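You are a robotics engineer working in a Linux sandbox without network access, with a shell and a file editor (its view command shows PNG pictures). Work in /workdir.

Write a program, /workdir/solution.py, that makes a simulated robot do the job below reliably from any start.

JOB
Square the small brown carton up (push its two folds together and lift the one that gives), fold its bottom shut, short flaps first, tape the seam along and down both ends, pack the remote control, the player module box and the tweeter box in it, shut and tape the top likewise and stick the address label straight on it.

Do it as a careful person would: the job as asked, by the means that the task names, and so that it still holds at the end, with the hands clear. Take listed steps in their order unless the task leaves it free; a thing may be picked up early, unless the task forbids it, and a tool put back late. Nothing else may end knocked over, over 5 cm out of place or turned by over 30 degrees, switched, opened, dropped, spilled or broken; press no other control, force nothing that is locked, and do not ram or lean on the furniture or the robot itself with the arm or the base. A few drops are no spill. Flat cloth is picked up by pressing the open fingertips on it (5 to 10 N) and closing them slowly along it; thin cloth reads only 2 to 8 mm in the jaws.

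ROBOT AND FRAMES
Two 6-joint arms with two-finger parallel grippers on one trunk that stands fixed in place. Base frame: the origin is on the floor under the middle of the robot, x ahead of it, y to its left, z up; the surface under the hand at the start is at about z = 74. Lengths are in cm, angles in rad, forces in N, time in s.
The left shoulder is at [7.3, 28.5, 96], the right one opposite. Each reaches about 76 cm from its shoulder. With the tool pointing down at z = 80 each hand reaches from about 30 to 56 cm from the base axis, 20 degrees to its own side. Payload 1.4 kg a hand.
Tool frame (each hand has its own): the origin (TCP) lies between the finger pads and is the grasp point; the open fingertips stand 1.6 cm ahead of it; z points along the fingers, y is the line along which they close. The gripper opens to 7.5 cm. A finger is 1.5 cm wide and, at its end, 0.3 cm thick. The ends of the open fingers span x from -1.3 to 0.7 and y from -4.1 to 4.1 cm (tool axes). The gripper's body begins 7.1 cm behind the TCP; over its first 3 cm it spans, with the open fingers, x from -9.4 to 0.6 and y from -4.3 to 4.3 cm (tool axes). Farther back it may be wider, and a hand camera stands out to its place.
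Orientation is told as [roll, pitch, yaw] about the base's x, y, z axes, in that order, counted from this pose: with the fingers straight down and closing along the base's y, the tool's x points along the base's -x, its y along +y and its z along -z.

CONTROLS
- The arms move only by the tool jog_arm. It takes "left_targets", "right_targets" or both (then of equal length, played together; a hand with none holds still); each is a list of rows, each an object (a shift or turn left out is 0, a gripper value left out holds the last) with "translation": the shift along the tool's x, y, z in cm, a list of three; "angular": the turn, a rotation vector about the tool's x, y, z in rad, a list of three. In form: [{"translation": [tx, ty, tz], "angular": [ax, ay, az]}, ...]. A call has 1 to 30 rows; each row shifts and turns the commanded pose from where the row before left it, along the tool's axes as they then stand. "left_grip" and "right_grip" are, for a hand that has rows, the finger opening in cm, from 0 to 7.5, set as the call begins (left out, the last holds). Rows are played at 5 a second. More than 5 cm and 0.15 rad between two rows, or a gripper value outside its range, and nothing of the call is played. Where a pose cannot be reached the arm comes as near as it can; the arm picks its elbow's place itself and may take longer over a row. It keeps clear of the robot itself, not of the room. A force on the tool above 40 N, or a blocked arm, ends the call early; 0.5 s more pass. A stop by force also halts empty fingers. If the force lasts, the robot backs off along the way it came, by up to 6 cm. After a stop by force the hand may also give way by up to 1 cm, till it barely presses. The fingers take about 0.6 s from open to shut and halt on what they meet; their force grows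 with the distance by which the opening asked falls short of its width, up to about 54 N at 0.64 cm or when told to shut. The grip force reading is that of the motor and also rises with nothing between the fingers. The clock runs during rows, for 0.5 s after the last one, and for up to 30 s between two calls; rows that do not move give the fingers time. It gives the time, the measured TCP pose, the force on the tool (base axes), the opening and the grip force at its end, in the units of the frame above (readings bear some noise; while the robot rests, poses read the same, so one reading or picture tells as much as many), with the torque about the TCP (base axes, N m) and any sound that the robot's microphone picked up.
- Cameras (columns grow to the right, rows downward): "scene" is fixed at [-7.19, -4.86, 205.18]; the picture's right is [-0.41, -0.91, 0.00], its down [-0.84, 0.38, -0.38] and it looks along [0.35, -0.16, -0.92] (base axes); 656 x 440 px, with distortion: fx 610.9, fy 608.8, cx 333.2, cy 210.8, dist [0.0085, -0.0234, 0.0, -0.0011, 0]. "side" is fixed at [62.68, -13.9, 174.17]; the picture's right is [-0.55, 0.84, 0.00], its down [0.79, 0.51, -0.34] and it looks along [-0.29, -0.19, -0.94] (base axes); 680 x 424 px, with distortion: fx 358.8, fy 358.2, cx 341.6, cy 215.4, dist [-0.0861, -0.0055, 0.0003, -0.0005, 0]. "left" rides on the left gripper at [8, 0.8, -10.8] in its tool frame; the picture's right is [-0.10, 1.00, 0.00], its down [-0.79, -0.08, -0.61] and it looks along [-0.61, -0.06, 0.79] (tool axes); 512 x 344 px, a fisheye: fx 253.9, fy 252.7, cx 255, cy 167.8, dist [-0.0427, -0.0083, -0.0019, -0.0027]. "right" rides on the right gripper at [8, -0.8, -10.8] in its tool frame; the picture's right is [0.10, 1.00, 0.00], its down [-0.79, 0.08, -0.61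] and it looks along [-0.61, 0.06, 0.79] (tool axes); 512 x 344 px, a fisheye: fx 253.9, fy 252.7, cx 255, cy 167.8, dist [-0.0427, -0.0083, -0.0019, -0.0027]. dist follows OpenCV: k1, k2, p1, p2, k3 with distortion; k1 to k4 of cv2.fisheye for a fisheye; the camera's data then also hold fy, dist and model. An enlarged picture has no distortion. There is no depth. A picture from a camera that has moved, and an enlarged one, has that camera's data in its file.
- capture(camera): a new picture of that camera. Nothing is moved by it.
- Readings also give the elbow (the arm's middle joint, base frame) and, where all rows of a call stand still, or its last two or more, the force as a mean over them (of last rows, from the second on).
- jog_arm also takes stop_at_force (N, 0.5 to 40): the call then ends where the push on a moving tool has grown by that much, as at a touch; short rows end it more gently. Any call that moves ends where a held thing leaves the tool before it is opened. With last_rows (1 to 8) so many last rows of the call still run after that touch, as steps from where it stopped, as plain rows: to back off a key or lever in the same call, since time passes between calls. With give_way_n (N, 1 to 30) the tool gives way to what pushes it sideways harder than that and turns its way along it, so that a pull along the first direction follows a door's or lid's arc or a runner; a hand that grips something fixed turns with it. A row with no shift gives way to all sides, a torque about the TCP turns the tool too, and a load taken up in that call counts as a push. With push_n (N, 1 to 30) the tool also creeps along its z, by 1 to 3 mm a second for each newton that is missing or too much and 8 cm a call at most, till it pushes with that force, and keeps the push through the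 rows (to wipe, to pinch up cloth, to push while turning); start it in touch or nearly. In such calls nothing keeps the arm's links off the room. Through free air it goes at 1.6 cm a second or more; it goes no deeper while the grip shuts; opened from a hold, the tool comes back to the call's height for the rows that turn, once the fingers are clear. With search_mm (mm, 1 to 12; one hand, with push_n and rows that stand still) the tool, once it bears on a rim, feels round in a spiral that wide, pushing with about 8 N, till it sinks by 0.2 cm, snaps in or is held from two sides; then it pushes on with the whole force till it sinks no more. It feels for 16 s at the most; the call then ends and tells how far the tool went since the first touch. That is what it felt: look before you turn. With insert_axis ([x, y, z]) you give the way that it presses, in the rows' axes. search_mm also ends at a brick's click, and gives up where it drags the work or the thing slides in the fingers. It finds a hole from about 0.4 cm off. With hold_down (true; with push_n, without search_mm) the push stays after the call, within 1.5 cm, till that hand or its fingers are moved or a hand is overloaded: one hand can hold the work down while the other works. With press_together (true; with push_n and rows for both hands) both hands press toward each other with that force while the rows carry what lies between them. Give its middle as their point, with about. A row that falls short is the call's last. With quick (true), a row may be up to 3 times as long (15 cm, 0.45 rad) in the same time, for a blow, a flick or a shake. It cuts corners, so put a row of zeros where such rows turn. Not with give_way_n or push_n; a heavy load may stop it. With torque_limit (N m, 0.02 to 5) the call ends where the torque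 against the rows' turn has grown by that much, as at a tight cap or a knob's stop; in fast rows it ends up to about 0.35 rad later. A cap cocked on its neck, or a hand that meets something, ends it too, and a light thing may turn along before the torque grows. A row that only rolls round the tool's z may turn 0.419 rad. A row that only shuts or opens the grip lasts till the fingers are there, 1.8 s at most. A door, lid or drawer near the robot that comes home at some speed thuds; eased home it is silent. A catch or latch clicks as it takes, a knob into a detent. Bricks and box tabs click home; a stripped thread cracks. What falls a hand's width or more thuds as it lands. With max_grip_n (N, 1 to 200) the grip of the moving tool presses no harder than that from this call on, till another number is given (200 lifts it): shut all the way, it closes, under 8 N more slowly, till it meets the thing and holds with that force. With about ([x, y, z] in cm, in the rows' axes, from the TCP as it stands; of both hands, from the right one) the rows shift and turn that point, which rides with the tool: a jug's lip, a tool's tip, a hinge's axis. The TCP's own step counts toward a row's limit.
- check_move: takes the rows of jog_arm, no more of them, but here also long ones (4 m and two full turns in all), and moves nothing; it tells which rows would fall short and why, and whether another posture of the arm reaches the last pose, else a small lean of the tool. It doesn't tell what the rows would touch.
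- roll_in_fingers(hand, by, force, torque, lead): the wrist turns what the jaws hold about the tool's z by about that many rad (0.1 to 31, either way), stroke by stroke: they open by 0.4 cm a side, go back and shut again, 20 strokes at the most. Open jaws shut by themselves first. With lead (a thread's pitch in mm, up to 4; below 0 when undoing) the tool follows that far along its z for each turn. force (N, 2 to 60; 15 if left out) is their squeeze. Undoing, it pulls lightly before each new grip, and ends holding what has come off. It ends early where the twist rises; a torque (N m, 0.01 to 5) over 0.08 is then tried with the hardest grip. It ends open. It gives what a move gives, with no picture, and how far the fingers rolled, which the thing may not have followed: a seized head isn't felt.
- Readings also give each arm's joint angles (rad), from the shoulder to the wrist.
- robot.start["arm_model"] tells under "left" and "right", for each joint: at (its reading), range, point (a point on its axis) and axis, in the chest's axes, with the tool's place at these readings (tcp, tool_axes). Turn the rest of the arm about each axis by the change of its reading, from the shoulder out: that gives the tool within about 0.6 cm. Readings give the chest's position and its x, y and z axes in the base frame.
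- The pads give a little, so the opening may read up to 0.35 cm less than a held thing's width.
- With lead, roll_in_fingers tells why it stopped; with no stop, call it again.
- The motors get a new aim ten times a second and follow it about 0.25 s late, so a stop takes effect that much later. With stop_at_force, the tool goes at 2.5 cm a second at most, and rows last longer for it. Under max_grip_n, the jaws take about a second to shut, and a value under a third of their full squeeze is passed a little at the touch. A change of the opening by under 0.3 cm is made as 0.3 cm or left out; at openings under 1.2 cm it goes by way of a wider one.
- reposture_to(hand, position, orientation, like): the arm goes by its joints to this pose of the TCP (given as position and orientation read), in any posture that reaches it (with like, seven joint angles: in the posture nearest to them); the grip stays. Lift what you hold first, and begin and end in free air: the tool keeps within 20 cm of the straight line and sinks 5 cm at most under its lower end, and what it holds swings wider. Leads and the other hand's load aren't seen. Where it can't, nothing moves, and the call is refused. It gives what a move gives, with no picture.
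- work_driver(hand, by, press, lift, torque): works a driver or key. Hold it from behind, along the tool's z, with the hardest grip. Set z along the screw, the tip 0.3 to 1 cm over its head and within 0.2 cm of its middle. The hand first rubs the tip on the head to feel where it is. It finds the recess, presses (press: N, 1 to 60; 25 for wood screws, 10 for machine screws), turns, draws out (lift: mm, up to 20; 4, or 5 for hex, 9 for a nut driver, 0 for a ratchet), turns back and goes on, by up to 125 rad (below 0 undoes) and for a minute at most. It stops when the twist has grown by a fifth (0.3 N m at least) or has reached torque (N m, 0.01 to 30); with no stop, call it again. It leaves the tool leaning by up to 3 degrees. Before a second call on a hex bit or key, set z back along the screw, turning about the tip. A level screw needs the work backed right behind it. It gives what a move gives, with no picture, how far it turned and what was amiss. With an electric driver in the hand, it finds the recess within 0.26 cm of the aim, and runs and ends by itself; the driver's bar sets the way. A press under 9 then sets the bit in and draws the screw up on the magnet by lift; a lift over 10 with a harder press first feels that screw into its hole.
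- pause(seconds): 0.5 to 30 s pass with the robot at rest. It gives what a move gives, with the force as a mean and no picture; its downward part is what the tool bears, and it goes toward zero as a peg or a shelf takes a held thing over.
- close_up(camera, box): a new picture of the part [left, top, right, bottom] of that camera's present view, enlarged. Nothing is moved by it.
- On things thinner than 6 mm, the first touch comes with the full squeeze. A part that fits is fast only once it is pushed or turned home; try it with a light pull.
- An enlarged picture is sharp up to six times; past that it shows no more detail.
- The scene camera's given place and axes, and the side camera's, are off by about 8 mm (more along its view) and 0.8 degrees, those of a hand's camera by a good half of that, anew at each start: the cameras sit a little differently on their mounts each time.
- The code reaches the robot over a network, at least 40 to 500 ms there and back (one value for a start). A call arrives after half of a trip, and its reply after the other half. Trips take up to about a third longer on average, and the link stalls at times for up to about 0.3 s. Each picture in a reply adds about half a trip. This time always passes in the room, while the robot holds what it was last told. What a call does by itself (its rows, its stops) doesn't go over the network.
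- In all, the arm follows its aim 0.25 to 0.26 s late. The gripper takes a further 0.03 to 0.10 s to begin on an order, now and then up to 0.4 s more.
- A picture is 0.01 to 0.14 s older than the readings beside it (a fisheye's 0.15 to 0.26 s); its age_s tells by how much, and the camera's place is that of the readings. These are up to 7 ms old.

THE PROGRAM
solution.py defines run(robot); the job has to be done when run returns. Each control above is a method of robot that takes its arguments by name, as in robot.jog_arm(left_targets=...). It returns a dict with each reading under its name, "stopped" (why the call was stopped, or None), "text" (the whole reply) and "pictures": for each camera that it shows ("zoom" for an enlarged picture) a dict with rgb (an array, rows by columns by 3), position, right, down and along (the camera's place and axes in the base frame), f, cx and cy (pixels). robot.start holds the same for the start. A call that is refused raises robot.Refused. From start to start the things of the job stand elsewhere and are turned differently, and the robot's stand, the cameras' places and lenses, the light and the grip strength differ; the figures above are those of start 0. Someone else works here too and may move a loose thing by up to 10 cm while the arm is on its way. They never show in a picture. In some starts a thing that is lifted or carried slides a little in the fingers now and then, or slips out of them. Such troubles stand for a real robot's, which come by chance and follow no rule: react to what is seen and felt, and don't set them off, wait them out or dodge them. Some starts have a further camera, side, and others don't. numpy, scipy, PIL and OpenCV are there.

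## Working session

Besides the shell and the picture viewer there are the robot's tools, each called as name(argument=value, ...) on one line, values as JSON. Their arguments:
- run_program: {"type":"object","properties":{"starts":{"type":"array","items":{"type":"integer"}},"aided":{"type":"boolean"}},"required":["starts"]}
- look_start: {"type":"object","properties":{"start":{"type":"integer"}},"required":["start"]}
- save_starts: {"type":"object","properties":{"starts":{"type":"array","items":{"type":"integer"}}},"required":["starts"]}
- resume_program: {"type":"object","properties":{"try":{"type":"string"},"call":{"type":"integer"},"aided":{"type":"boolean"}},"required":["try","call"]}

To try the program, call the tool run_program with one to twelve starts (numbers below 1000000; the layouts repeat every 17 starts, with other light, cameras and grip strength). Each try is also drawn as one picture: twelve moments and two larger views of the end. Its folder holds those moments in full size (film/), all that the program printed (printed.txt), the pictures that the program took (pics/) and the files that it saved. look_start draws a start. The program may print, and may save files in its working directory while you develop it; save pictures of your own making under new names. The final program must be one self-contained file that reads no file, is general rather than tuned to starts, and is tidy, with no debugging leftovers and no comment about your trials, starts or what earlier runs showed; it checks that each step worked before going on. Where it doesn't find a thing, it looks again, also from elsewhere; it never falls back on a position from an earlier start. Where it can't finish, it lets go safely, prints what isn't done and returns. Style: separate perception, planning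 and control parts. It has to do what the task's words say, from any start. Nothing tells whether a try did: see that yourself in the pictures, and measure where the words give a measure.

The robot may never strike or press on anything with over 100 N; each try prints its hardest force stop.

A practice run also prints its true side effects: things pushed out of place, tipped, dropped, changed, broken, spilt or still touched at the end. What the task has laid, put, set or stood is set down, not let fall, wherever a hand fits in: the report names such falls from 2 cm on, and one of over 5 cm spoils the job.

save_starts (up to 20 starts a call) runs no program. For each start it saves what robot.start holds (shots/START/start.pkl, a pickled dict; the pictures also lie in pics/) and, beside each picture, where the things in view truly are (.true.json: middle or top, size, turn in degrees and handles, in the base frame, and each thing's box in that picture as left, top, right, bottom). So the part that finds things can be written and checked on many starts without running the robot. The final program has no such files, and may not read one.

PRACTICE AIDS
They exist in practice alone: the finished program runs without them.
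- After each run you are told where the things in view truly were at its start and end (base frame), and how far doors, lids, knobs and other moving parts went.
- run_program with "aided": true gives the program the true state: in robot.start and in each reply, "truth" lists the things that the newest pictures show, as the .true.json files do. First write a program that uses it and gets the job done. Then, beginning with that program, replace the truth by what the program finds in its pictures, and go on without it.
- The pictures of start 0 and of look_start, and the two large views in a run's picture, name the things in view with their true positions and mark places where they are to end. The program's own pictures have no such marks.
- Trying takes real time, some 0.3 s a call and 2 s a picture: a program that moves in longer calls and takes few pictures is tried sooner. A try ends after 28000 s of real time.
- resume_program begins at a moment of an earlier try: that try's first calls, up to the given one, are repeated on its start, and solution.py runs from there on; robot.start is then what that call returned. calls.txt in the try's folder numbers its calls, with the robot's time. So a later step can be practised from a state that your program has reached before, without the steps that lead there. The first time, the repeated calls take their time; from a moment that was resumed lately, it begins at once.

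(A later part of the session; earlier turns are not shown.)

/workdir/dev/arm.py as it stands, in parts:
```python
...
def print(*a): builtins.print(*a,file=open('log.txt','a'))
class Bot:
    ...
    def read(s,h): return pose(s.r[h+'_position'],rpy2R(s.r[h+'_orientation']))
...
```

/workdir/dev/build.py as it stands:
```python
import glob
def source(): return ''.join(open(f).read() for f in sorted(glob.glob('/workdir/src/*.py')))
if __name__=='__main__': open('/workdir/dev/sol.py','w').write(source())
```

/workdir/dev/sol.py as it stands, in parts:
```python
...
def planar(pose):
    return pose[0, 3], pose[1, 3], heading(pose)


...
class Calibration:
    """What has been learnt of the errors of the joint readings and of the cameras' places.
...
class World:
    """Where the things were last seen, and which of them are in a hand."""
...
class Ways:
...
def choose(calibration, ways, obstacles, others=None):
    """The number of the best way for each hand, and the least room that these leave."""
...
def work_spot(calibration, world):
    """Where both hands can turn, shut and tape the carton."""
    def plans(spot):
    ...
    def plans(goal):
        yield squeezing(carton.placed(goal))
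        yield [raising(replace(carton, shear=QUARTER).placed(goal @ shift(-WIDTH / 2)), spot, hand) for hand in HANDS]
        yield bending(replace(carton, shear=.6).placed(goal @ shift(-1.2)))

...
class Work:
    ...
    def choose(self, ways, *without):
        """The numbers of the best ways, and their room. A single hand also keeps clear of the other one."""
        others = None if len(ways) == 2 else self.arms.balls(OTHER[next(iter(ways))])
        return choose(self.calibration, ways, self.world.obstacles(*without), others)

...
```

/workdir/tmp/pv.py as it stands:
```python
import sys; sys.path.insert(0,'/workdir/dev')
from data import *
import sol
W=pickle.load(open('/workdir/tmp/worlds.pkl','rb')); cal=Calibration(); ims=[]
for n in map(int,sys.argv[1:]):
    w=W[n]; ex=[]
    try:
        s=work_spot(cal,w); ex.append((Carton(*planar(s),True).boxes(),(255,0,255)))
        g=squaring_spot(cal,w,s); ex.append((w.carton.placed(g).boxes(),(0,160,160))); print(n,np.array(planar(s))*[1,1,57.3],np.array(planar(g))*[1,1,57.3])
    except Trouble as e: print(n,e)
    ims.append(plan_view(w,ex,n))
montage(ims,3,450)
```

```bash
cd /workdir && cat src/d2_plans.py
```

```text
# =============================================================================
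# Planning: what the hands do to the carton
# =============================================================================

def raised(pose, height):
    return shift(z=height) @ pose


def passing(points, first, poses):
    """Where points of a thing come to lie as it is moved from its first pose through others."""
    return np.concatenate([apply((pose @ inverse(first))[..., None, :, :], points) for pose in poses], -2)


def dragging(carton, goal, hands=HANDS):
    """A fingertip of each hand presses on the flat carton and slides it. One alone cannot turn it."""
    feet = blend(carton.foot, goal, [0, .33, .67, 1])
    along, across, tilt, lean = grid([0, 5, 9, 13], [-8, 0, 8], span(0, .75, .25), [0, .35])
    liking = -abs(along - 10 * (len(hands) - 1)) / 6 - abs(across) / 14 - tilt - lean
    ways = {}
    for hand in hands:
        postures = posture(bearing(hand, origin(goal)), tilt, SIDE[hand] * lean)
        poses = [touch(apply(foot, vec(SIDE[hand] * along, across, 1)), Z, postures) for foot in feet]
        ways[hand] = Ways(0, liking, ready=[raised(poses[0], 6)], press=[poses[0]],
                          drag=[pushing(pose, -6 * Z) for pose in poses], leave=[poses[-1], raised(poses[-1], 5)])
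    return ways


def lower_wall(carton):
    """The middle of the long wall that a lying carton rests on."""
    return carton.foot @ shift(-WIDTH / 2 * np.cos(carton.shear))


def squeezing(carton, higher=0.):
    """The fingertips push the two folds together, and the right one lifts its fold as it gives.

    A push opens the tube only between its two layers. So each hand leans outward and
    stands on the table with one finger, which puts the other one's edge at that height.
    """
    frame, lean, yaw = lower_wall(carton), .62, span(-.6, .6, .3)
    ways = {}
    for hand, side in SIDE.items():
        def fold(angle):
            return vec(side * LENGTH / 2, 0, CARD) + (side > 0) * WIDTH * vec(np.cos(angle), 0, np.sin(angle))

        def aim(angle, force=0., down=0., off=vec()):
            pose = frame @ tip_at(fold(angle) + off * [side, 1, 1], posture(QUARTER + yaw, 0, side * lean), edge)
            return pushing(pose, rotate(frame, -side * force * vec(np.cos(.41 * angle), 0, np.sin(.41 * angle)) - down * Z), edge)

        opening = max((fold(FLAT)[2] + higher) / np.sin(lean) - 2 * TIP_HALF[1], 0)
        edge, rest = TIP + side * (opening / 2 + TIP_HALF[1]) * Y, 2. * (side < 0)
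        ways[hand] = Ways(opening, -abs(yaw), ready=[aim(FLAT, off=vec(2, 0, 4))],
                          lower=[aim(FLAT, off=1.6 * X), aim(FLAT, down=4, off=1.6 * X)],
                          pinch=[aim(FLAT, 3, 4), aim(FLAT, 10, 4), aim(.17, 10, rest)],
                          squeeze=[aim(.17, 17, rest)], strain=[aim(.17, 25, rest)],
                          lift=[aim(*step, rest) for step in ((.22, 17), (.34, 15), (.52, 12), (.78, 8), (1.05, 5), (1.35, 4))],
                          leave=[aim(1.2), aim(.55), aim(.5, off=vec(2, 0, 2))])
    return ways


def bending(carton):
    """The right jaws straddle the upper right corner and bend the tube past square, by as much as it springs back.

    The left fingers keep it from sliding until the pressure from above does.
    """
    frame = lower_wall(carton)
    tilt, lean = grid(span(-.3, .6, .1), [-.1, 0, .1])
    opening = 4.5

    def corner(angle, force=vec(), off=vec()):
        point = vec(10 + 11.8 * np.cos(angle) + .5 * np.sin(angle), 0, .3 + 11.8 * np.sin(angle) - .3 * np.cos(angle))
        postures = posture(QUARTER, tilt, lean + np.arcsin(2.2 * np.sin(max(angle, QUARTER)) / opening))
        return pushing(frame @ tip_at(point + off, postures, TIP - opening / 2 * Y), rotate(frame, force))

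    def stop(off=vec(), force=vec()):
        return pushing(frame @ tip_at(vec(-10.4, 0, .4) + off, posture(QUARTER, tilt, lean - .6)), rotate(frame, force))

    start, liking = carton.shear, -abs(tilt - .1) - 8 * abs(lean)
    held, away = stop(force=vec(2, 0, -1)), stop(vec(-8, 0, 13))
    return {LEFT: Ways(0, liking, ready=[stop(vec(-2, 0, 3))], lower=[stop(vec(-1.2))], push=[held] * 4,
                       clear=[stop(vec(-2.5, 0, 1.5)), away], bend=[away] * 2, leave=[away] * 3),
            RIGHT: Ways(opening, liking, ready=[corner(start, off=vec(3.5, 0, 4))], lower=[corner(start, off=vec(2.5, 0, .5))],
                        push=[corner(angle, -2 * X, .7 * Z) for angle in np.linspace(start + .1, 1.71, 4)],
                        clear=[corner(1.75, vec(-2, 0, -6))] * 2, bend=[corner(angle, vec(-1, 0, -5)) for angle in (2.05, 2.42)],
                        leave=[corner(2.05), corner(1.55), corner(1.5, off=vec(2, 0, 4))])}


def clasp(side, reach, tilt, lean, swivel):
    """Tool poses, in a frame across the carton, with the fingertips on the wall at this side."""
    return touch(side * reach * X, side * X, posture(QUARTER, tilt, side * lean) @ turn(Z, swivel))


def turning_over(carton, goal, shares, clearance):
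    """Poses of the carton's middle as its near side goes up, with its lowest edge just above the table."""
    poses = blend(carton.foot, goal, shares) @ turn(X, -QUARTER * np.array(shares))
    rims = passing(carton.boxes().rim_points(), carton.middle, [poses])
    return raised(poses, TABLE_Z + np.array(clearance) - rims[..., 2].min(1))


def flap_grip(carton, flap, along, slant):
    """Tool poses with the jaws round a flap's edge, slanted along it to the right or away from the robot."""
    return carton.hinges()[flap] @ turn(Z, np.pi * (flap >= FAR)) @ shift(along, 0, FLAP - 1.4) @ posture(0, slant)


def raising(carton, goal, hand):
    """A hand lifts the lying carton by its upper near flap and stands it on its far edge.

    From there it tips upright with the flap loose between the jaws.
    """
    short, side = np.array([.3, .15, 0]), SIDE[hand]
    on_edge, *tipped = goal @ shift(y=-WIDTH / 2) @ turn(X, short - QUARTER) @ shift(0, -carton.rolled().height, WIDTH / 2)
    middles = [*turning_over(carton, goal @ shift(y=-5), [.1, .35, .55], [4.5, 4.5, 3.5]), raised(on_edge, 2.2), on_edge]
    along, slant, slope = grid(span(0, 6, 1), span(.45, 1.05, .15), [.1, .2, .3])

    def grip(middle, pitch=0.):
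        pose = inverse(carton.middle) @ flap_grip(carton, FAR, side * along, -side * slant) @ turn(Z, np.pi * (side > 0))
        return middle @ at(origin(pose)) @ turn(X, pitch) @ attitude(pose)

    first, settled = grip(carton.middle, -slope), [grip(*tip) for tip in zip(tipped, short[0] - short[1:])]
    ready = at(rotate(carton.foot, vec(0, -4.5, .7))) @ first
    body = place_balls(grip(carton.middle), np.vstack([GRIPPER_BALLS + [0, 0, 0, 1] * (GRIPPER_BALLS[:, :1] > 0), FINGER_BALLS[4:]]))
    crowded = np.maximum(.8 + body[..., 3] - carton.boxes().without(4 + FAR).gap(body[..., :3]), 0).max(1)
    return {hand: Ways(5.5, -.1 * along - 5 * slope - slant - 8 * crowded,
                       swept=passing(carton.boxes().rim_points(), carton.middle, middles), ready=[ready], reach=[first],
                       swing=[grip(middle) for middle in middles], settle=settled, leave=[raised(settled[-1] @ shift(z=-3), 5)])}


def truing(carton, goal):
    """With the near and the right flap in their jaws, the hands slide the upright tube to its place and twist it past square."""
    states = [replace(carton, shear=shear).placed(goal) for shear in (QUARTER + .2, QUARTER + .03)]
    along, slant = grid([-4, -2], span(0, 1.05, .15))
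    ways = {}
    for hand, flap in ((LEFT, NEAR), (RIGHT, RIGHT_END)):
        first, twisted, last = (flap_grip(state, flap, along, slant) for state in (carton, *states))
        ways[hand] = Ways(3.5, -slant, ready=[raised(first, 5.5)], lower=[first], twist=[twisted, last], leave=[raised(last, 5.5)])
    return ways


def tipping(carton, goal):
    """The upright carton is lifted between two fingertips, by its near side so that it swings over, and laid down."""
    pivot = shift(0, -4, -1)
    middles = turning_over(carton, goal, [0, .45, .75, 1, 1], [0, .5, 1.5, 5, 0])
    swept = passing(carton.boxes().rim_points(), carton.middle, middles[1:])
    first, *swing, last = at(origin(middles @ pivot)) @ turn(Z, heading(middles))
    tilt, amount, lean, swivel = grid(span(.45, 1.2, .15), [1.05, 1.25, 1.45], [.55, .75, .95], [-.4, 0, .4])
    ways = {}
    for hand, side in SIDE.items():
        def hold(frame, swung, force=6., up=.45, off=0.):
            pose = frame @ clasp(side, LENGTH / 2 + CARD + off, tilt - swung * amount, lean, swivel)
            return pushing(pose, rotate(frame, vec(-side * force, 0, up)))

        ways[hand] = Ways(0, 2 * amount - lean, swept=swept,
                          ready=[hold(first, 0, 0, 0, 2.5)], pinch=[hold(first, 0, 0, 0), hold(first, 0)],
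                          swing=[hold(frame, swung) for frame, swung in zip(swing, (.45, .75, 1))],
                          lower=[hold(raised(last, 2), 1), hold(last, 1, up=-1.5)],
                          leave=[hold(last, 1, 0, 0), hold(last, 1, 0, 0, 2.5)])
    return ways


def sliding(carton, goal, quarters):
    """Between two fingertips, on the walls so many quarter turns from its ends, the carton is slid and turned."""
    feet = blend(carton.foot, goal, span(0, 1, 1 / 6))
    reach = (WIDTH if quarters % 2 else LENGTH) / 2 + CARD
    frames = feet @ shift(z=carton.height + 1) @ turn(Z, quarters * QUARTER)
    swept = passing(carton.boxes().rim_points(), carton.foot, feet[1:])
    tilt, lean, swivel = grid(span(-.8, .8, .27), [.25, .5], span(-1.6, 1.6, .4))
    ways = {}
    for hand, side in SIDE.items():
        on, off = clasp(side, reach, tilt, lean, swivel), clasp(side, reach + 2.2, tilt, lean, swivel)
        fingers = place_balls(frames[0] @ on, np.vstack([FINGER_BALLS[3:], GRIPPER_BALLS]))
        crowded = np.maximum(.8 + fingers[..., 3] - carton.boxes().gap(fingers[..., :3]), 0).max(1)
        ways[hand] = Ways(0, 2 * lean - abs(tilt) - .4 * abs(swivel) - 5 * crowded, swept=swept,
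                          ready=[frames[0] @ off], pinch=[frames[0] @ on],
                          slide=[pushing(frame @ on, rotate(frame, -4.5 * side * X)) for frame in frames],
                          leave=[frames[-1] @ on, frames[-1] @ off])
    return ways


def on_flap(carton, flap, angle, postures, place, force=0., point=TIP):
    """A fingertip on a flap at this angle. Its place is along the hinge, off the flap's face, and up the flap."""
    face = carton.hinges()[flap] @ turn(X, -angle)
    normal = rotate(face, -Y)
    pose = touch(apply(face, place * [1, -1, 1]) + CARD / 2 * normal, normal, attitude(carton.foot) @ postures, point)
    return pushing(pose, -force * normal, point)


def spreading(carton, flaps):
    """From inside, a fingertip of each hand bends one of two opposite flaps outward, so far that it springs back upright."""
    yaw, tilt, lean = grid(span(-.8, .8, .4), span(-.3, .6, .15), [0, .3, .6])
    ways = {}
    for (hand, side), flap in zip(SIDE.items(), flaps):
        postures = attitude(carton.foot) @ posture(QUARTER, tilt, side * lean) @ turn(Z, yaw + side * QUARTER * (flap % 2 == 0))

        def aim(angle, force=0., off=0.):
            face = carton.hinges()[flap] @ turn(X, -angle)
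            inward = unit(rotate(face, Y) * [1, 1, 0])
            return pushing(touch(apply(face, vec(0, CARD / 2, FLAP)) + off * inward - 1.8 * Z, inward, postures), -force * inward)

        start = carton.flaps[flap]
        last = -.15 - .5 * np.clip(start, 0, .6)
        ways[hand] = Ways(0, -abs(yaw) - 3 * abs(tilt) - lean, ready=[raised(aim(start, off=1.8).pose, 5)], lower=[aim(start, off=1.8)],
                          bend=[aim(angle, 1) for angle in np.linspace(start, last, 4)[1:]],
                          leave=[aim(0, off=1), raised(aim(0, off=1.5).pose, 5)])
    return ways


def tucking(carton):
    """Each hand folds a short flap in. Pushing against each other, the flat fingertips also square the tube."""
    carton = replace(carton, shear=QUARTER)
    tilt, lean = grid(span(0, .5, .1), [.5, .65])
    ways = {}
    for hand, side in SIDE.items():
        def aim(angle, force=0., off=0., radius=4.5):
            angle = max(angle, min(carton.flaps[END[hand]], 1.05))
            return on_flap(carton, END[hand], angle, posture(QUARTER, tilt, side * lean), vec(-side, off, radius), force)

        ways[hand] = Ways(0, -abs(tilt - .2) - abs(lean - .5 - .15 * (side < 0)), carton.boxes().without(4 + LEFT_END, 4 + RIGHT_END),
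                          slack=CLOSE_SLACK, ready=[aim(-.3, off=2.5, radius=7)], lower=[aim(-.3, off=1.2), aim(-.3)],
                          fold=[aim(angle, 1) for angle in (.2, .55, .95, 1.4, 1.9)], ease=[aim(1.75, 3)],
                          leave=[aim(1.5), aim(1.05, off=3) if side > 0 else aim(1.5, off=4, radius=1.5)])
    return ways


def holding(carton):
    """The right hand pushes its short flap flat again with one finger, and so gets the other one onto the left flap."""
    tilt = span(0, .3, .06)
    postures = posture(QUARTER, tilt)
    middle = carton.top @ touch(vec(0, .2, -CARD), Z, postures)

    def aim(angle, force=0., off=0.):
        return on_flap(carton, RIGHT_END, angle, postures, vec(-.5, off, 4.8), force, TIP - 3.9 * Y)

    return {RIGHT: Ways(WIDE_OPEN, -6 * abs(tilt - .18), carton.boxes().without(4 + LEFT_END, 4 + RIGHT_END), slack=CLOSE_SLACK,
                        ready=[aim(1.05, off=2.5)],
                        fold=[aim(1.05), aim(1.5, 2), *(pushing(middle, rotate(carton.foot, vec(-1.2, .4, -down))) for down in (2.5, 6))],
                        leave=[middle, middle @ shift(z=-9)])}


def creasing(carton):
    """The left hand pinches the near flap's corner from the side and turns the flap in over the short ones.

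    It bears down as if on the carton's middle, which keeps that from tipping.
    """
    lean, flip = grid(span(1.2, 1.6, .1), [0, np.pi])

    def corner(angle, force=0., back=0.):
        pose = carton.hinges()[NEAR] @ turn(X, -angle) @ shift(-8.6, 0, 5.2) @ posture(0, lean) @ turn(Z, flip) @ shift(z=-back)
        return pushing(pose, -force * Z, apply(inverse(pose) @ carton.top, -6 * X))

    start = carton.flaps[NEAR]
    return {LEFT: Ways(4.5, -lean, ready=[corner(start, back=5.5)], reach=[corner(start)],
                       start=[corner(.26, 2), corner(.52, 3), corner(.75, 4)], finish=[corner(1.05, 4)],
                       back=[corner(.8), corner(.58)], leave=[corner(.58, back=5)])}


def closing_far(carton):
    """The right fingertips push the far flap flat, while the left ones push back low on the near flap.

    First the near flap has to get the short ones down, or the far one jams on them.
    """
    start, resting = carton.flaps[FAR], carton.flaps[NEAR]
    backed = max(resting + .25, .8)
    steep = 6.5 * vec(0, np.cos(backed + .22), -np.sin(backed + .22))
    angles = np.linspace(min(start + .2, 1.3), QUARTER + .06, 6)
    yaw, tilt, lean = grid(span(.7, 2.3, .4), span(-.5, .5, .2), span(.3, .9, .2))
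    postures = posture(yaw, tilt, lean)

    def far(angle, force=0., off=0.):
        return on_flap(carton, FAR, angle, postures, vec(-.5, off, 4.8), force)

    def near(angle, force=0., off=0.):
        return on_flap(carton, NEAR, angle, posture(yaw - .7, tilt + .5, .3 - lean), vec(0, off, 3.7 if backed < 1 else 2.5), force)

    fingers = place_balls(far(.3).pose, np.vstack([FINGER_BALLS[3:], GRIPPER_BALLS]))
    crowded = np.maximum(fingers[..., 3] - carton.folded({FAR: .3}).boxes().gap(fingers[..., :3]), 0).max(1)
    return {LEFT: Ways(0, -abs(lean - .7) - abs(tilt), carton.folded({NEAR: backed}).boxes(), slack=CLOSE_SLACK,
                       ready=[near(resting, off=3)], touch=[near(resting), pushing(near(backed).pose, rotate(carton.foot, steep))],
                       fold=[near(backed, np.cos(angle) / np.cos(min(backed, .9))) for angle in angles],
                       leave=[near(resting, off=3)] * 2),
            RIGHT: Ways(0, -abs(lean - .6) - 2 * tilt - 2 * crowded, carton.boxes().without(4 + FAR, 4 + LEFT_END, 4 + RIGHT_END),
                        ready=[far(start, off=2.5)], touch=[far(start), far(start, .75 * steep[1])],
                        fold=[far(angle, 1) for angle in angles],
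                        leave=[far(QUARTER), raised(far(QUARTER).pose, 3) @ shift(z=-5)])}


def pressing(carton):
    """The left hand pushes the near flap flat with one finger, and holds the lid shut with one on either flap."""
    tilt, yaw = grid(span(.5, .9, .1), [-.2, 0, .2])
    opening, postures = 4., posture(yaw, tilt)
    finger, start = TIP - (opening / 2 + .15) * Y, min(carton.flaps[NEAR], QUARTER)
    shut = carton.top @ touch(vec(-3.6, 0, 0), Z, postures)

    def near(share, force=0., off=0.):
        return on_flap(carton, NEAR, start + share * (QUARTER - start), postures, vec(-3.6, off, 5.3), force, finger)

    return {LEFT: Ways(opening, -3 * abs(tilt - .8) - 3 * abs(yaw), ready=[raised(near(0, off=1.5).pose, 3)],
                       lower=[near(0, off=1.2), near(0)], fold=[near(share, 1) for share in (.35, .7, 1)],
                       press=[pushing(shut, -17 * Z)], brace=[pushing(shut, rotate(carton.foot, vec(3, 0, -17)))],
                       leave=[shut, raised(shut, 3) @ shift(z=-3), at(rotate(carton.foot, vec(-13, 0, 7))) @ shut])}


GUN_TILT = .3


def gun_grip(tilt):
    """The tool's pose in the frame of the gun, on the handle and with the camera toward the roller."""
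    return shift(-3.9, HANDLE_Y, -.6) @ posture(np.pi, -tilt)


def taping(carton, held=inverse(GUN_LYING @ gun_grip(GUN_TILT))):
    """The roller runs up the right end wall, over the edge and along the seam past its middle. Lifting it cuts the tape."""
    upright, trailing = grid(span(1.4, 1.9, .1), span(.9, 1.9, .2))
    grip = inverse(held @ GUN_LYING)
    wall, roller = LENGTH / 2 + CARD + ROLLER_RADIUS, apply(inverse(grip), ROLLER)

    def gun(along, height, force=vec(), share=0.):
        pose = carton.top @ shift(along, 0, height) @ turn(Y, upright + share * (trailing - upright)) @ turn(X, QUARTER)
        return pushing(pose @ at(-ROLLER) @ grip, rotate(carton.foot, force), roller)

    down = vec(-1.5, 0, -11)
    return {RIGHT: Ways(HANDLE_WIDTH, -3 * abs(upright - 1.5) - abs(trailing - 1.3), carton.boxes(),
                        ready=[gun(wall + 3, -6)], touch=[gun(wall, -6), gun(wall, -6, -6.5 * X)],
                        climb=[gun(wall, -1.5, vec(-6.5, 0, 1)), gun(wall - .3, -1, -2 * X), gun(wall - .3, 1, vec(-1.5, 0, 2)),
                               gun(10, 2.3, Z), gun(8.8, 2.3)],
                        press=[gun(8.8, ROLLER_RADIUS, vec(-.5, 0, -11)), gun(4, ROLLER_RADIUS, down)],
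                        roll=[gun(-4, ROLLER_RADIUS, down, 1)],
                        cut=[gun(-4, ROLLER_RADIUS, -X, 1), gun(-4.5, 11, share=1)])}


# =============================================================================
# Planning: what the hands do to the other things
# =============================================================================

def taking_gun(place):
    """The right hand lifts the gun by its handle."""
    tilt = GUN_TILT + span(-.1, .1, .1)
    grips = place @ GUN_LYING @ gun_grip(tilt)
    return {RIGHT: Ways(5, -5 * abs(tilt - GUN_TILT), ready=[raised(grips, 7)], lower=[grips], lift=[raised(grips, 8)])}


def laying(hand, load, place):
    """The hand sets its load down, just as it holds it."""
    pose = place[None] @ inverse(load.pose)
    return {hand: Ways(5, 0, ready=[raised(pose, 6)], leave=[raised(pose, 6)],
                       set_down=[raised(pose, 1), pushing(pose, -load.weight * Z, apply(load.pose, load.balance))])}


def shifting_gun(place, goal):
    """The right hand slides and turns the gun on the table by the knob on its hub."""
    yaw, tilt = grid(span(-3, 3, .4), [0, .15, .3])
    feet = blend(place, goal, span(0, 1, .2))
    poses = [foot @ GUN_LYING @ touch(HUB, Z, posture(yaw, tilt)) for foot in feet]
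    swept = passing(bulk(GUN, place).rim_points() * [1, 1, 0] + TABLE_Z * Z, place, feet[1:])
    return {RIGHT: Ways(5, -3 * tilt, swept=swept, ready=[raised(poses[0], 6)], lower=[poses[0], pushing(poses[0], -3 * Z)],
                        slide=poses, leave=[raised(poses[-1], 5)])}


def goods_grip(name, yaw=0., tilt=0., lean=0., short=0.):
    """The tool's pose, in the frame of a thing's foot, that holds it across its width, so far short of its middle."""
    return turn(Z, yaw) @ touch(vec(-short, 0, max(GOODS[name][0][2] - 1.9, .2) + 2 * abs(lean)), Z, posture(0, tilt, lean), TIP * Z)


def taking(name, liking, grips, **later):
    return Ways(min(GOODS[name][0][1] + 2.4, WIDE_OPEN), liking, slack=np.minimum(FINGER_SLACK, 2) + .5,
                ready=[raised(grips, 3) @ shift(z=-4)], lower=[grips], lift=[raised(grips, 4) @ shift(z=-2)], **later)


def packing_grip(name, yaw=0.):
    """A grip near one end and with the camera raised, in which the hand fits into the carton."""
    return goods_grip(name, yaw, -.3, short=max(GOODS[name][0][0] / 2 - 3.5, .8))


def grasping(place, hand, name):
    """The hand takes a thing to pack it."""
    return {hand: taking(name, 0, place @ packing_grip(name, symmetries(name)))}


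def carrying(hand, name, place, goal):
    """The hand takes a thing, at a slant if need be, and sets it down elsewhere."""
    yaw, tilt, lean, short, end = grid(symmetries(name), span(-.2, 1, .15), [-.15, 0, .15], [0, GOODS[name][0][0] / 4], [0, np.pi])
    grips, drops = place @ goods_grip(name, yaw, tilt, lean, short), goal @ goods_grip(name, yaw + end, tilt, lean, short)
    return {hand: taking(name, -abs(tilt) - 8 * abs(lean) - .3 * short, grips, set_down=[raised(drops, 6), drops])}


# How far across the carton and how high in it each thing goes, in the order of packing.
BERTHS = {'remote control': vec(0, -2.6, 0), 'player module box': vec(0, 2.6, .5), 'tweeter box': vec(0, -2.5, 1.9)}


def stowing(carton, hand, name):
    """The hand lowers a thing through the middle of the mouth, and leans to reach its berth at one side.

    Once its body is past the one short flap, it makes way for the camera.
    """
    grip, (_, across, height) = packing_grip(name), BERTHS[name] + 2 * CARD * Z
    middle = FLAP / 2 * (np.sin(carton.flaps[NEAR]) - np.sin(carton.flaps[FAR]))

    def inside(up, share=1.):
        along = np.interp(height + up + grip[2, 3], [4.5, 6.5], [-3.2, -4.5])
        lean = share * (across + .8) / 18
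        return (carton.foot @ shift(0, middle + share * (across - middle), height + up + 2 * abs(lean)) @ turn(X, lean)
                @ turn(Z, [0, np.pi]) @ shift(along - grip[0, 3]) @ grip)

    way = [inside(19 - height, 0), inside(5, 0), inside(3.5, .5), inside(1.7)]
    return {hand: Ways(GOODS[name][0][1], 0, carton.boxes(), slack=np.full(HAND_BALLS - 1, 2.), ready=way[:1], lower=way[1:],
                       set_down=[pushing(inside(0), -1.5 * Z)], leave=way[::-1])}


def label_grip(slope, roll, skew):
    """The tool's pose, in the label's frame, with the jaws above and below its free end."""
    return shift(-LABEL_HOLD) @ posture(skew, QUARTER - slope) @ turn(Z, roll)


def peeling(place, hand, roll, skew):
    """The hand pinches the label's free end and draws it off the feeder."""
    slope = span(.25, .55, .1)

    def grip(back=0., up=0.):
        return place @ shift(-back, 0, LABEL_Z + .6 + up) @ label_grip(slope, roll, skew)

    return {hand: Ways(3, -5 * abs(slope - .45), ready=[grip(5, 1)], reach=[grip()], peel=[grip(8), grip(9, 3)])}


def label_seat(carton, hand, half):
    """The label's pose on one half of the lid, when it is laid from the end at this hand."""
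    return carton.top @ shift(y=3.4 * half) @ turn(Z, np.pi * (hand == RIGHT))


def dab(hand, point):
    """Poses that put a fingertip on a point from above, and the liking for them."""
    yaw, tilt, lean = grid(span(-1.2, 1.2, .4), [0, .3, .6], span(-.6, .6, .3))
    return touch(point, Z, posture(bearing(hand, point) + yaw, tilt, lean)), -abs(yaw) / 2 - tilt - abs(lean)


def labelling(carton, hand, roll, skew, half):
    """One hand lays the label on its seat, and lets go while the other one holds it down."""
    seat, slope = label_seat(carton, hand, half), span(.4, .6, .1)
    lay = seat @ shift(z=1 + 1.6 * np.sin(slope)) @ label_grip(slope, roll, skew)
    away, (finger, liking) = lay @ shift(z=-5), dab(OTHER[hand], apply(seat, 2 * X))
    pressed = pushing(finger, -5 * Z)
    return {hand: Ways(0, -5 * abs(slope - .5), ready=[raised(lay, 7)], lay=[lay], press=[lay] * 2, free=[away], leave=[raised(away, 3)]),
            OTHER[hand]: Ways(0, liking, ready=[raised(finger, 13)], lay=[raised(finger, 4)], press=[finger, pressed], free=[pressed],
                              leave=[raised(finger, 4)])}


def smoothing(carton, label, hand):
    """A fingertip dabs the label, at this pose on the lid, down all over."""
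    seat = carton.top @ label
    finger, liking = dab(hand, origin(seat))
    spots = at(rotate(seat, vec([0, -3.5, -3.5, 3.5, 3.5], [0, -1.6, 1.6, 1.6, -1.6])))[:, None] @ finger
    return {hand: Ways(0, liking, ready=[raised(finger, 4)],
                       **{f'dab {number}': [raised(spot, 2), spot, pushing(spot, -7 * Z), pushing(spot, -7 * Z), raised(spot, 2.5)]
                          for number, spot in enumerate(spots)})}


def backing_off(hand, pose, opening):
    """The hand draws back and up from what it touches."""
    back, up = grid([0, 2.5, 5], [2, 5])
    return {hand: Ways(opening, .6 * back + .1 * up, leave=[raised(pose @ shift(z=-back), up)])}
```

```bash
cd /workdir && cat src/g4_tape.py src/g5_pack.py; grep -n "def why" -A28 dev/data.py; cat solution.py
```

```text
# =============================================================================
# The job: shutting and taping
# =============================================================================

# How the upper flaps come to rest when they are let go, after each step of shutting them.
RESTING_FLAPS = OPEN, (0., 1.1, 0., 1.1), (.5, 1.47, 0., 1.47), (.85, 1.53, .85, 1.53), SHUT


def tuck(work):
    """Fold the short flaps in, and the near flap far enough over them to keep them down."""
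    arms, world = work.arms, work.world
    short = work.approach('carton', tucking)
    work.play(short, lower=.4)
    arms.push(short['fold'], 4.5)
    work.play(short, ease=.4)
    arms.move({RIGHT: short['leave'][RIGHT]}, .6)
    world.carton = replace(world.carton, shear=QUARTER)
    work.check_flaps({LEFT_END: 1.8, RIGHT_END: 1.08})
    holder = work.plan(holding(world.carton))
    arms.move(holder['ready'], grips={RIGHT: WIDE_OPEN})
    work.play(holder, fold=.35)
    arms.nudge(RIGHT, rotate(world.carton.foot, X))
    arms.move({LEFT: short['leave'][LEFT]}, .6)
    work.check_flaps({LEFT_END: 1.6, RIGHT_END: 1.6})
    near = work.approach('carton', creasing, busy=True)
    work.play(near, reach=.5)
    pinch_flaps(work, CREASE_GRIP, LEFT)
    work.play(near, start=.6)
    work.play(holder, leave=.6)
    work.play(near, finish=.6, back=.6)
    arms.grip({LEFT: 2.5})
    work.play(near, leave=.6)
    work.check_flaps({NEAR: .52, LEFT_END: 1.47, RIGHT_END: 1.47})


def shut(work):
    """Fold the long flaps flat. The left hand stays on them; the stages of its plan are returned."""
    arms, world, far = work.arms, work.world, None
    if world.carton.flaps[FAR] < NEARLY_SHUT:
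        far = work.approach('carton', closing_far)
        work.play(far, touch=.4)
        arms.push(far['fold'], 5)
        arms.move({LEFT: far['leave'][LEFT]})
        world.carton = world.carton.folded({FAR: QUARTER})
    lid = work.approach('carton', pressing, busy=bool(far))
    work.play(lid, lower=.5)
    if world.carton.flaps[NEAR] < NEARLY_SHUT:
        arms.push(lid['fold'], 4.5)
    work.play(lid, press=.5)
    if far:
        arms.move({RIGHT: far['leave'][RIGHT]}, .7)
    work.check_flaps(dict(enumerate(SHUT)))
    return lid


def shift_gun(work, goal):
    """Slide the gun to a place, if it is not there yet."""
    arms, places = work.arms, work.world.places
    for _ in range(4):
        apart, turned = distance(places[GUN], goal)
        if apart < 2 and turned < .15:
            return
        stages = work.approach(GUN, partial(shifting_gun, goal=goal))
        work.play(stages, lower=.4)
        arms.shut(30, RIGHT)
        arms.move({RIGHT: [raised(aim.pose, arms.miss(RIGHT)[2]) for aim in stages['slide'][RIGHT]]}, .4)
        arms.grip({RIGHT: 5})
        work.play(stages, leave=.7)
        places[GUN] = goal
        work.look(GUN)
    raise Trouble('the tape gun cannot be shifted')


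def ready_gun(work):
    """See to it that the gun lies so that it can be taken for taping."""
    work.look(GUN)
    if work.room(taking_gun(work.world.places[GUN]), GUN) < .8:
        shift_gun(work, gun_stand(work.calibration, work.world, work_zone(work.spot)))


def lay_strip(work, lid):
    """Tape up the right end wall and along the seam past its middle. The left hand holds the lid until the tape does."""
    arms, world = work.arms, work.world
    pick_up(work, RIGHT, GUN, taking_gun, busy=True)
    work.approach('carton', partial(taping, held=arms.loads[RIGHT].pose), busy=True)
    strip = work.plan(taping(world.carton, work.regard(RIGHT).pose))
    work.play(strip, ready=.5)
    arms.move({**strip['touch'], LEFT: lid['press'][LEFT] + lid['brace'][LEFT]}, .3)
    arms.move({**strip['climb'], LEFT: lid['brace'][LEFT] + lid['press'][LEFT]}, .25)
    before = world.carton.foot
    work.glance('carton')
    displace(strip, RIGHT, world.carton.foot @ inverse(before))
    arms.move({RIGHT: strip['climb'][RIGHT][-1:]}, .4)
    work.play(strip, press=.3)
    work.play(lid, leave=.6)
    work.play(strip, roll=.25, cut=.5)
    put_down(work, RIGHT, world.places[GUN])


def is_taped(work):
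    world = work.world
    if not world.carton.is_shut:
        return False
    world.carton = world.carton.folded(dict(enumerate(SHUT)))
    pictures = work.peer(apply(world.carton.top, 7 * X), rotate(world.carton.foot, X + Z))
    work.sight('carton', pictures)
    return shows_tape(world.carton, pictures)


def seal(work):
    """Shut the upper mouth, from whatever state it is in, and tape the half of the seam that is on the right."""
    world = work.world
    for _ in range(4):
        work.foresee(world.carton, *(world.carton.folded(dict(enumerate(flaps))) for flaps in RESTING_FLAPS))
        world.carton = read_flaps(world, work.judge())
        if is_taped(work):
            return
        if max(world.carton.flaps[:4]) < .3 and min(world.carton.flaps[4:]) < NEARLY_SHUT:
            true_up(work)
        else:
            centre(work)
        ready_gun(work)
        if world.carton.flaps[NEAR] < .3 or min(world.carton.flaps[flap] for flap in SHORT_FLAPS) < 1.22:
            spread(work, LONG_FLAPS)
            tuck(work)
        lay_strip(work, shut(work))
    raise Trouble('the tape does not stick all along')


# =============================================================================
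# The job: packing and labelling
# =============================================================================

def is_packed(work, name):
    pictures = work.peer(origin(work.world.carton.middle), Z)
    work.sight('carton', pictures)
    return shows_packed(work.world.carton, name, pictures)


def pack(work, name):
    arms, world = work.arms, work.world
    world.carton = read_flaps(world, work.judge())
    centre(work)
    for flaps in (LONG_FLAPS, SHORT_FLAPS):
        spread(work, flaps)
    if not work.glance(name) and is_packed(work, name):
        del world.places[name]
        return
    work.look(name)
    stows = {hand: work.room(stowing(world.carton, hand, name), 'carton') for hand in HANDS}
    grasps = {hand: work.room(grasping(world.places[name], hand, name), name) for hand in HANDS}
    hand = max(HANDS, key=lambda hand: (min(stows[hand], .5), grasps[hand]))
    if grasps[hand] < .3:
        set_aside(work, name, taker=hand)
    pick_up(work, hand, name, partial(grasping, hand=hand, name=name))
    held = arms.loads[hand].pose
    stages = work.approach('carton', partial(stowing, hand=hand, name=name))
    if has_slid(work.regard(hand), held):
        raise Trouble(f'the {name} slides in the fingers')
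    if not arms.lower(hand, stages['lower'][hand]) or not arms.holds(hand):
        arms.move({hand: [raised(arms.pose(hand), 2), *stages['ready'][hand]]}, .4)
        raise Trouble(f'the {name} does not go into the carton')
    work.play(stages, set_down=.3)
    work.release(hand, world.carton.foot, arms.opening(hand) + .9)
    work.play(stages, leave=.5)
    if not is_packed(work, name):
        raise Trouble(f'the {name} does not show in the carton')
    del world.places[name]


def take_label(work, hand, roll, skew):
    stages = work.approach('label', partial(peeling, hand=hand, roll=roll, skew=skew))
    work.play(stages, reach=.4)
    work.arms.shut(LABEL_GRIP, hand)
    shape = np.array([[x, y, -.5, 1.8] for x in (-1.5, 1, 3.5) for y in (-1.5, 1.5)])
    work.arms.loads[hand] = Load('label', inverse(label_grip(0, roll, skew)), 0, shape)
    work.play(stages, peel=.3)


def lay_label(work, hand, roll, skew, half):
    arms, world = work.arms, work.world
    stages = work.approach('carton', partial(labelling, hand=hand, roll=roll, skew=skew, half=half))
    seat = label_seat(world.carton, hand, half)
    expected = raised(seat, arms.pose(hand)[2, 3] - seat[2, 3])
    seen = fit_label(world, expected, .6, work.watch('carton'), work.calibration)
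    if seen is not None:
        displace(stages, hand, expected @ inverse(seen))
    elif recognise(world, 'label', work.watch('label'), work.calibration):
        work.release(hand, world.places['label'], 3)
        raise Trouble('the label stays on its feeder')
    work.play(stages, ready=.5, lay=.3, press=.4)
    work.release(hand, world.places['label'], .8)
    work.play(stages, free=.4, leave=.7)


def stuck_label(work):
    """The label's pose on the lid, or None."""
    (hand, _, _), half = work.label_hold
    pictures = work.peer(origin(work.world.carton.top), Z)
    work.sight('carton', pictures)
    return fit_label(work.world, label_seat(work.world.carton, hand, half), 0, pictures, work.calibration)


def stick_label(work):
    world, stuck = work.world, None
    if work.label_hold and not work.arms.loads:
        stuck = stuck_label(work)
    if stuck is None:
        if not work.arms.loads:
            centre(work)
            work.label_hold = label_hold(work.calibration, world)
            take_label(work, *work.label_hold[0])
        lay_label(work, *work.label_hold[0], work.label_hold[1])
        stuck = stuck_label(work)
    if stuck is None:
        raise Trouble('the label does not show on the lid')
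    on_lid = inverse(world.carton.top) @ stuck
    dabs = work.approach('carton', *(partial(smoothing, label=on_lid, hand=hand) for hand in (RIGHT, LEFT)))
    for stage in dabs.values():
        work.arms.move(stage, .5)
88:def why(ways,cal=None,obst=Boxes(),numbers=None):
89-    """which limit binds on the best way"""
90-    cal=cal or Calibration(); n,room=(numbers,0) if numbers else choose(cal,ways,obst); print('room %.1f'%room,n)
91-    for h,k in n.items():
92-        w=ways[h]; P=w.poses[k]; q,r=cal.arm(h).solve(P); g=clearances(cal.arm(h).balls(q,w.opening,w.load),obst+w.avoid,None,w.slack)
93-        names=[s for s,a in w.stages.items() for _ in a]
94-        for i,s in enumerate(names): print(h[0],s[:6].ljust(6),origin(P[i]).round(0),'z',P[i][:3,2].round(1),'q',q[i].round(1),'reach %.1f gap %.1f@%d'%(r[i],g[i].min(),g[i].argmin()))
95-        if w.swept is not None: print('swept %.1f'%(obst+TRUNK).gap(w.swept).min(),'liking %.1f'%w.liking[k])
import sys; sys.path.insert(0,'/workdir/dev')
from harness import *
G.abort=False; G.patience=5
def run(robot): auto(robot)
```

```bash
cd /workdir && python3 dev/build.py && cat > tmp/ws.py <<'EOF'
import sys,pickle; sys.path.insert(0,'/workdir/dev')
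from data import *
import sol
W=pickle.load(open('/workdir/tmp/worlds.pkl','rb'))
L=int(sys.argv[1]); w=World(); w.__dict__.update(W[L].__dict__); cal=Calibration()
def bp(cal,cands,lik,plans,obst,enough=2.2):
    print(len(cands))
    for n in np.argsort(-lik)[:int(sys.argv[2])]:
        rs=[max(choose(cal,ways,obst)[1] for ways in (p if isinstance(p,list) else [p])) for p in plans(cands[n])]
        print(np.round(planar(cands[n])*np.array([1,1,57.3])),' '.join('%.1f'%r for r in rs))
    raise SystemExit
sol.best_place=bp
sol.work_spot(cal,w)
EOF
python3 tmp/ws.py 15 14
```

```text
154
[  32.  -24. -100.] 2.2 2.6 2.0 -7.1 -1.3 -2.8 3.0 2.9 3.0 1.4 2.9 3.0 -0.3 3.0 2.9 3.0 2.3 2.9 3.0 3.0
[ 34. -24. -95.] 2.1 2.6 2.0 -4.3 -1.1 2.7 3.0 2.9 3.0 -0.1 2.9 3.0 3.0 3.0 2.9 3.0 1.6 2.9 3.0 3.0
[ 28. -12. -95.] -0.8 0.2 1.3 -10.1 -3.9 -2.3 2.6 1.7 3.0 -0.4 2.9 3.0 -2.4 3.0 1.6 3.0 -0.4 3.0 3.0 2.9
[ 30. -16. -90.] 1.2 1.2 2.0 -3.2 -3.4 -4.0 3.0 2.9 2.7 1.4 2.9 3.0 1.3 3.0 2.9 3.0 1.4 2.9 3.0 3.0
[ 34. -24. -90.] 2.1 2.6 2.0 -4.6 -1.3 2.3 3.0 2.9 2.9 1.4 2.9 3.0 3.0 3.0 2.6 3.0 1.9 2.9 3.0 3.0
[ 28. -12. -90.] -0.6 0.4 1.5 -4.4 -4.8 -5.5 2.4 2.4 3.0 -3.4 2.9 3.0 1.0 3.0 2.4 3.0 -0.6 2.8 3.0 3.0
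[  30.  -24. -100.] 2.2 2.6 2.0 -7.7 -2.2 -6.7 3.0 2.4 3.0 1.0 2.9 3.0 -0.7 3.0 2.1 3.0 1.9 2.9 3.0 3.0
[ 32. -22. -95.] 2.1 2.6 2.0 -7.1 -2.1 -0.9 3.0 2.9 3.0 2.4 2.9 3.0 0.6 3.0 2.9 3.0 2.8 2.9 3.0 3.0
[ 30. -18. -95.] 0.9 1.0 2.0 -5.8 -3.0 -5.9 3.0 2.5 3.0 1.6 2.9 3.0 0.7 3.0 2.5 3.0 1.6 2.9 3.0 2.9
[ 28. -14. -95.] -0.6 0.3 1.5 -10.5 -3.9 -7.3 3.0 1.7 3.0 -0.4 2.9 3.0 -2.3 3.0 1.7 3.0 -0.4 2.7 3.0 2.8
[  34.  -24. -105.] 1.9 1.9 2.0 -6.1 0.9 -0.5 3.0 2.9 3.0 0.4 2.9 3.0 2.8 3.0 2.9 2.9 1.2 2.9 3.0 3.0
[ 28. -14. -90.] -0.2 0.5 1.8 -6.7 -4.8 -7.1 2.6 2.4 3.0 -3.4 2.9 3.0 1.0 3.0 2.4 3.0 -0.6 2.8 3.0 3.0
[ 32. -22. -90.] 2.1 2.6 2.0 -4.0 -2.3 2.6 3.0 2.9 3.0 2.4 2.9 3.0 3.0 3.0 2.9 3.0 3.0 2.9 3.0 3.0
[ 30. -18. -90.] 2.1 2.1 2.0 -3.0 -3.3 -5.1 3.0 2.9 3.0 1.4 2.9 3.0 0.2 3.0 2.9 2.5 1.4 2.9 3.0 3.0
```

```bash
cd /workdir && time python3 tmp/ws.py 15 160 > tmp/o.txt; python3 - <<'EOF'
import re,numpy as np
rows=[]
for l in open('/workdir/tmp/o.txt').read().splitlines()[1:]:
    a,b=l.split(']'); v=[float(x) for x in b.split()]; rows.append((min(v),a,v))
for m,a,v in sorted(rows,key=lambda r:-r[0])[:8]: print(a,' '.join('%d:%.1f'%(i,x) for i,x in enumerate(v) if x<1.5))
EOF
sed -n 1,296p src/b_models.py | grep -n "TRUNK" ; grep -n "TRUNK =" -B3 -A8 src/b_models.py; grep -n "class World" -A62 src/b_models.py
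```

```text
[ 34. -24. -85. 3:-1.5 4:-1.6 9:0.9
[  30.   -8. -105. 0:-1.2 1:-0.2 2:0.1 3:-1.0 4:-2.6 6:-1.7 7:0.9 13:-1.7
[  30.   -8. -100. 0:-1.0 1:-0.0 2:0.3 3:-1.8 4:-2.7 6:0.4 13:0.4
[ 32.  -4. -80. 0:-0.3 1:0.6 2:0.2 3:-3.0 4:-2.5 6:-1.1 16:0.8
[  30.   -6. -100. 0:-1.1 1:-0.1 2:-0.1 3:-3.1 4:-2.7 6:-1.8 13:-1.8
[ 32.  -4. -85. 0:-0.5 1:0.3 2:-0.1 3:-3.4 4:-2.6 6:0.1 13:1.1 16:0.8
[ 30.  -8. -95. 0:-0.8 1:0.1 2:0.5 3:-2.4 4:-3.5
[ 30. -22. -85. 3:-3.5 4:-3.5 9:0.5 16:1.1
41:TRUNK = Boxes(at([[4.1, 0, 82.6], [-6, 0, 125], [6, 30, 93], [6, -30, 93], [4.2, 30, 87.5], [4.2, -30, 87.5]]),
38-HAND_BALLS = 2 * len(FINGER_BALLS) + len(GRIPPER_BALLS) + 2
39-UPPER_ARM = slice(HAND_BALLS + 5, HAND_BALLS + 8)
40-
41:TRUNK = Boxes(at([[4.1, 0, 82.6], [-6, 0, 125], [6, 30, 93], [6, -30, 93], [4.2, 30, 87.5], [4.2, -30, 87.5]]),
42-              [[24.4, 86.8, 6.6], [9, 10, 80], [11.5, 11.5, 15], [11.5, 11.5, 15], [11.5, 18, 4], [11.5, 18, 4]])
43-TABLE = Boxes(shift(40, 0, TABLE_Z - 10), [300, 300, 20])
44-
45-
46-def bearing(hand, point):
47-    """The direction of a point from a shoulder."""
48-    return np.arctan2(*(point - SHOULDER[hand])[1::-1])
49-
real	1m31.837s
user	1m29.650s
sys	0m2.231s
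```

```bash
cd /workdir && python3 tmp/pv.py 15 5 && ls shots/15/ shots/15/pics 2>/dev/null | head -20
```

```text
15 there is no place with enough room
5 [ 38.    -6.   -80.01] [  38.     -6.   -120.01]
shots/15/:
pics
start.pkl

shots/15/pics:
000_left.json
000_left.png
000_left.true.json
000_right.json
000_right.png
000_right.true.json
000_scene.json
000_scene.png
000_scene.true.json
000_side.json
000_side.png
000_side.true.json
```

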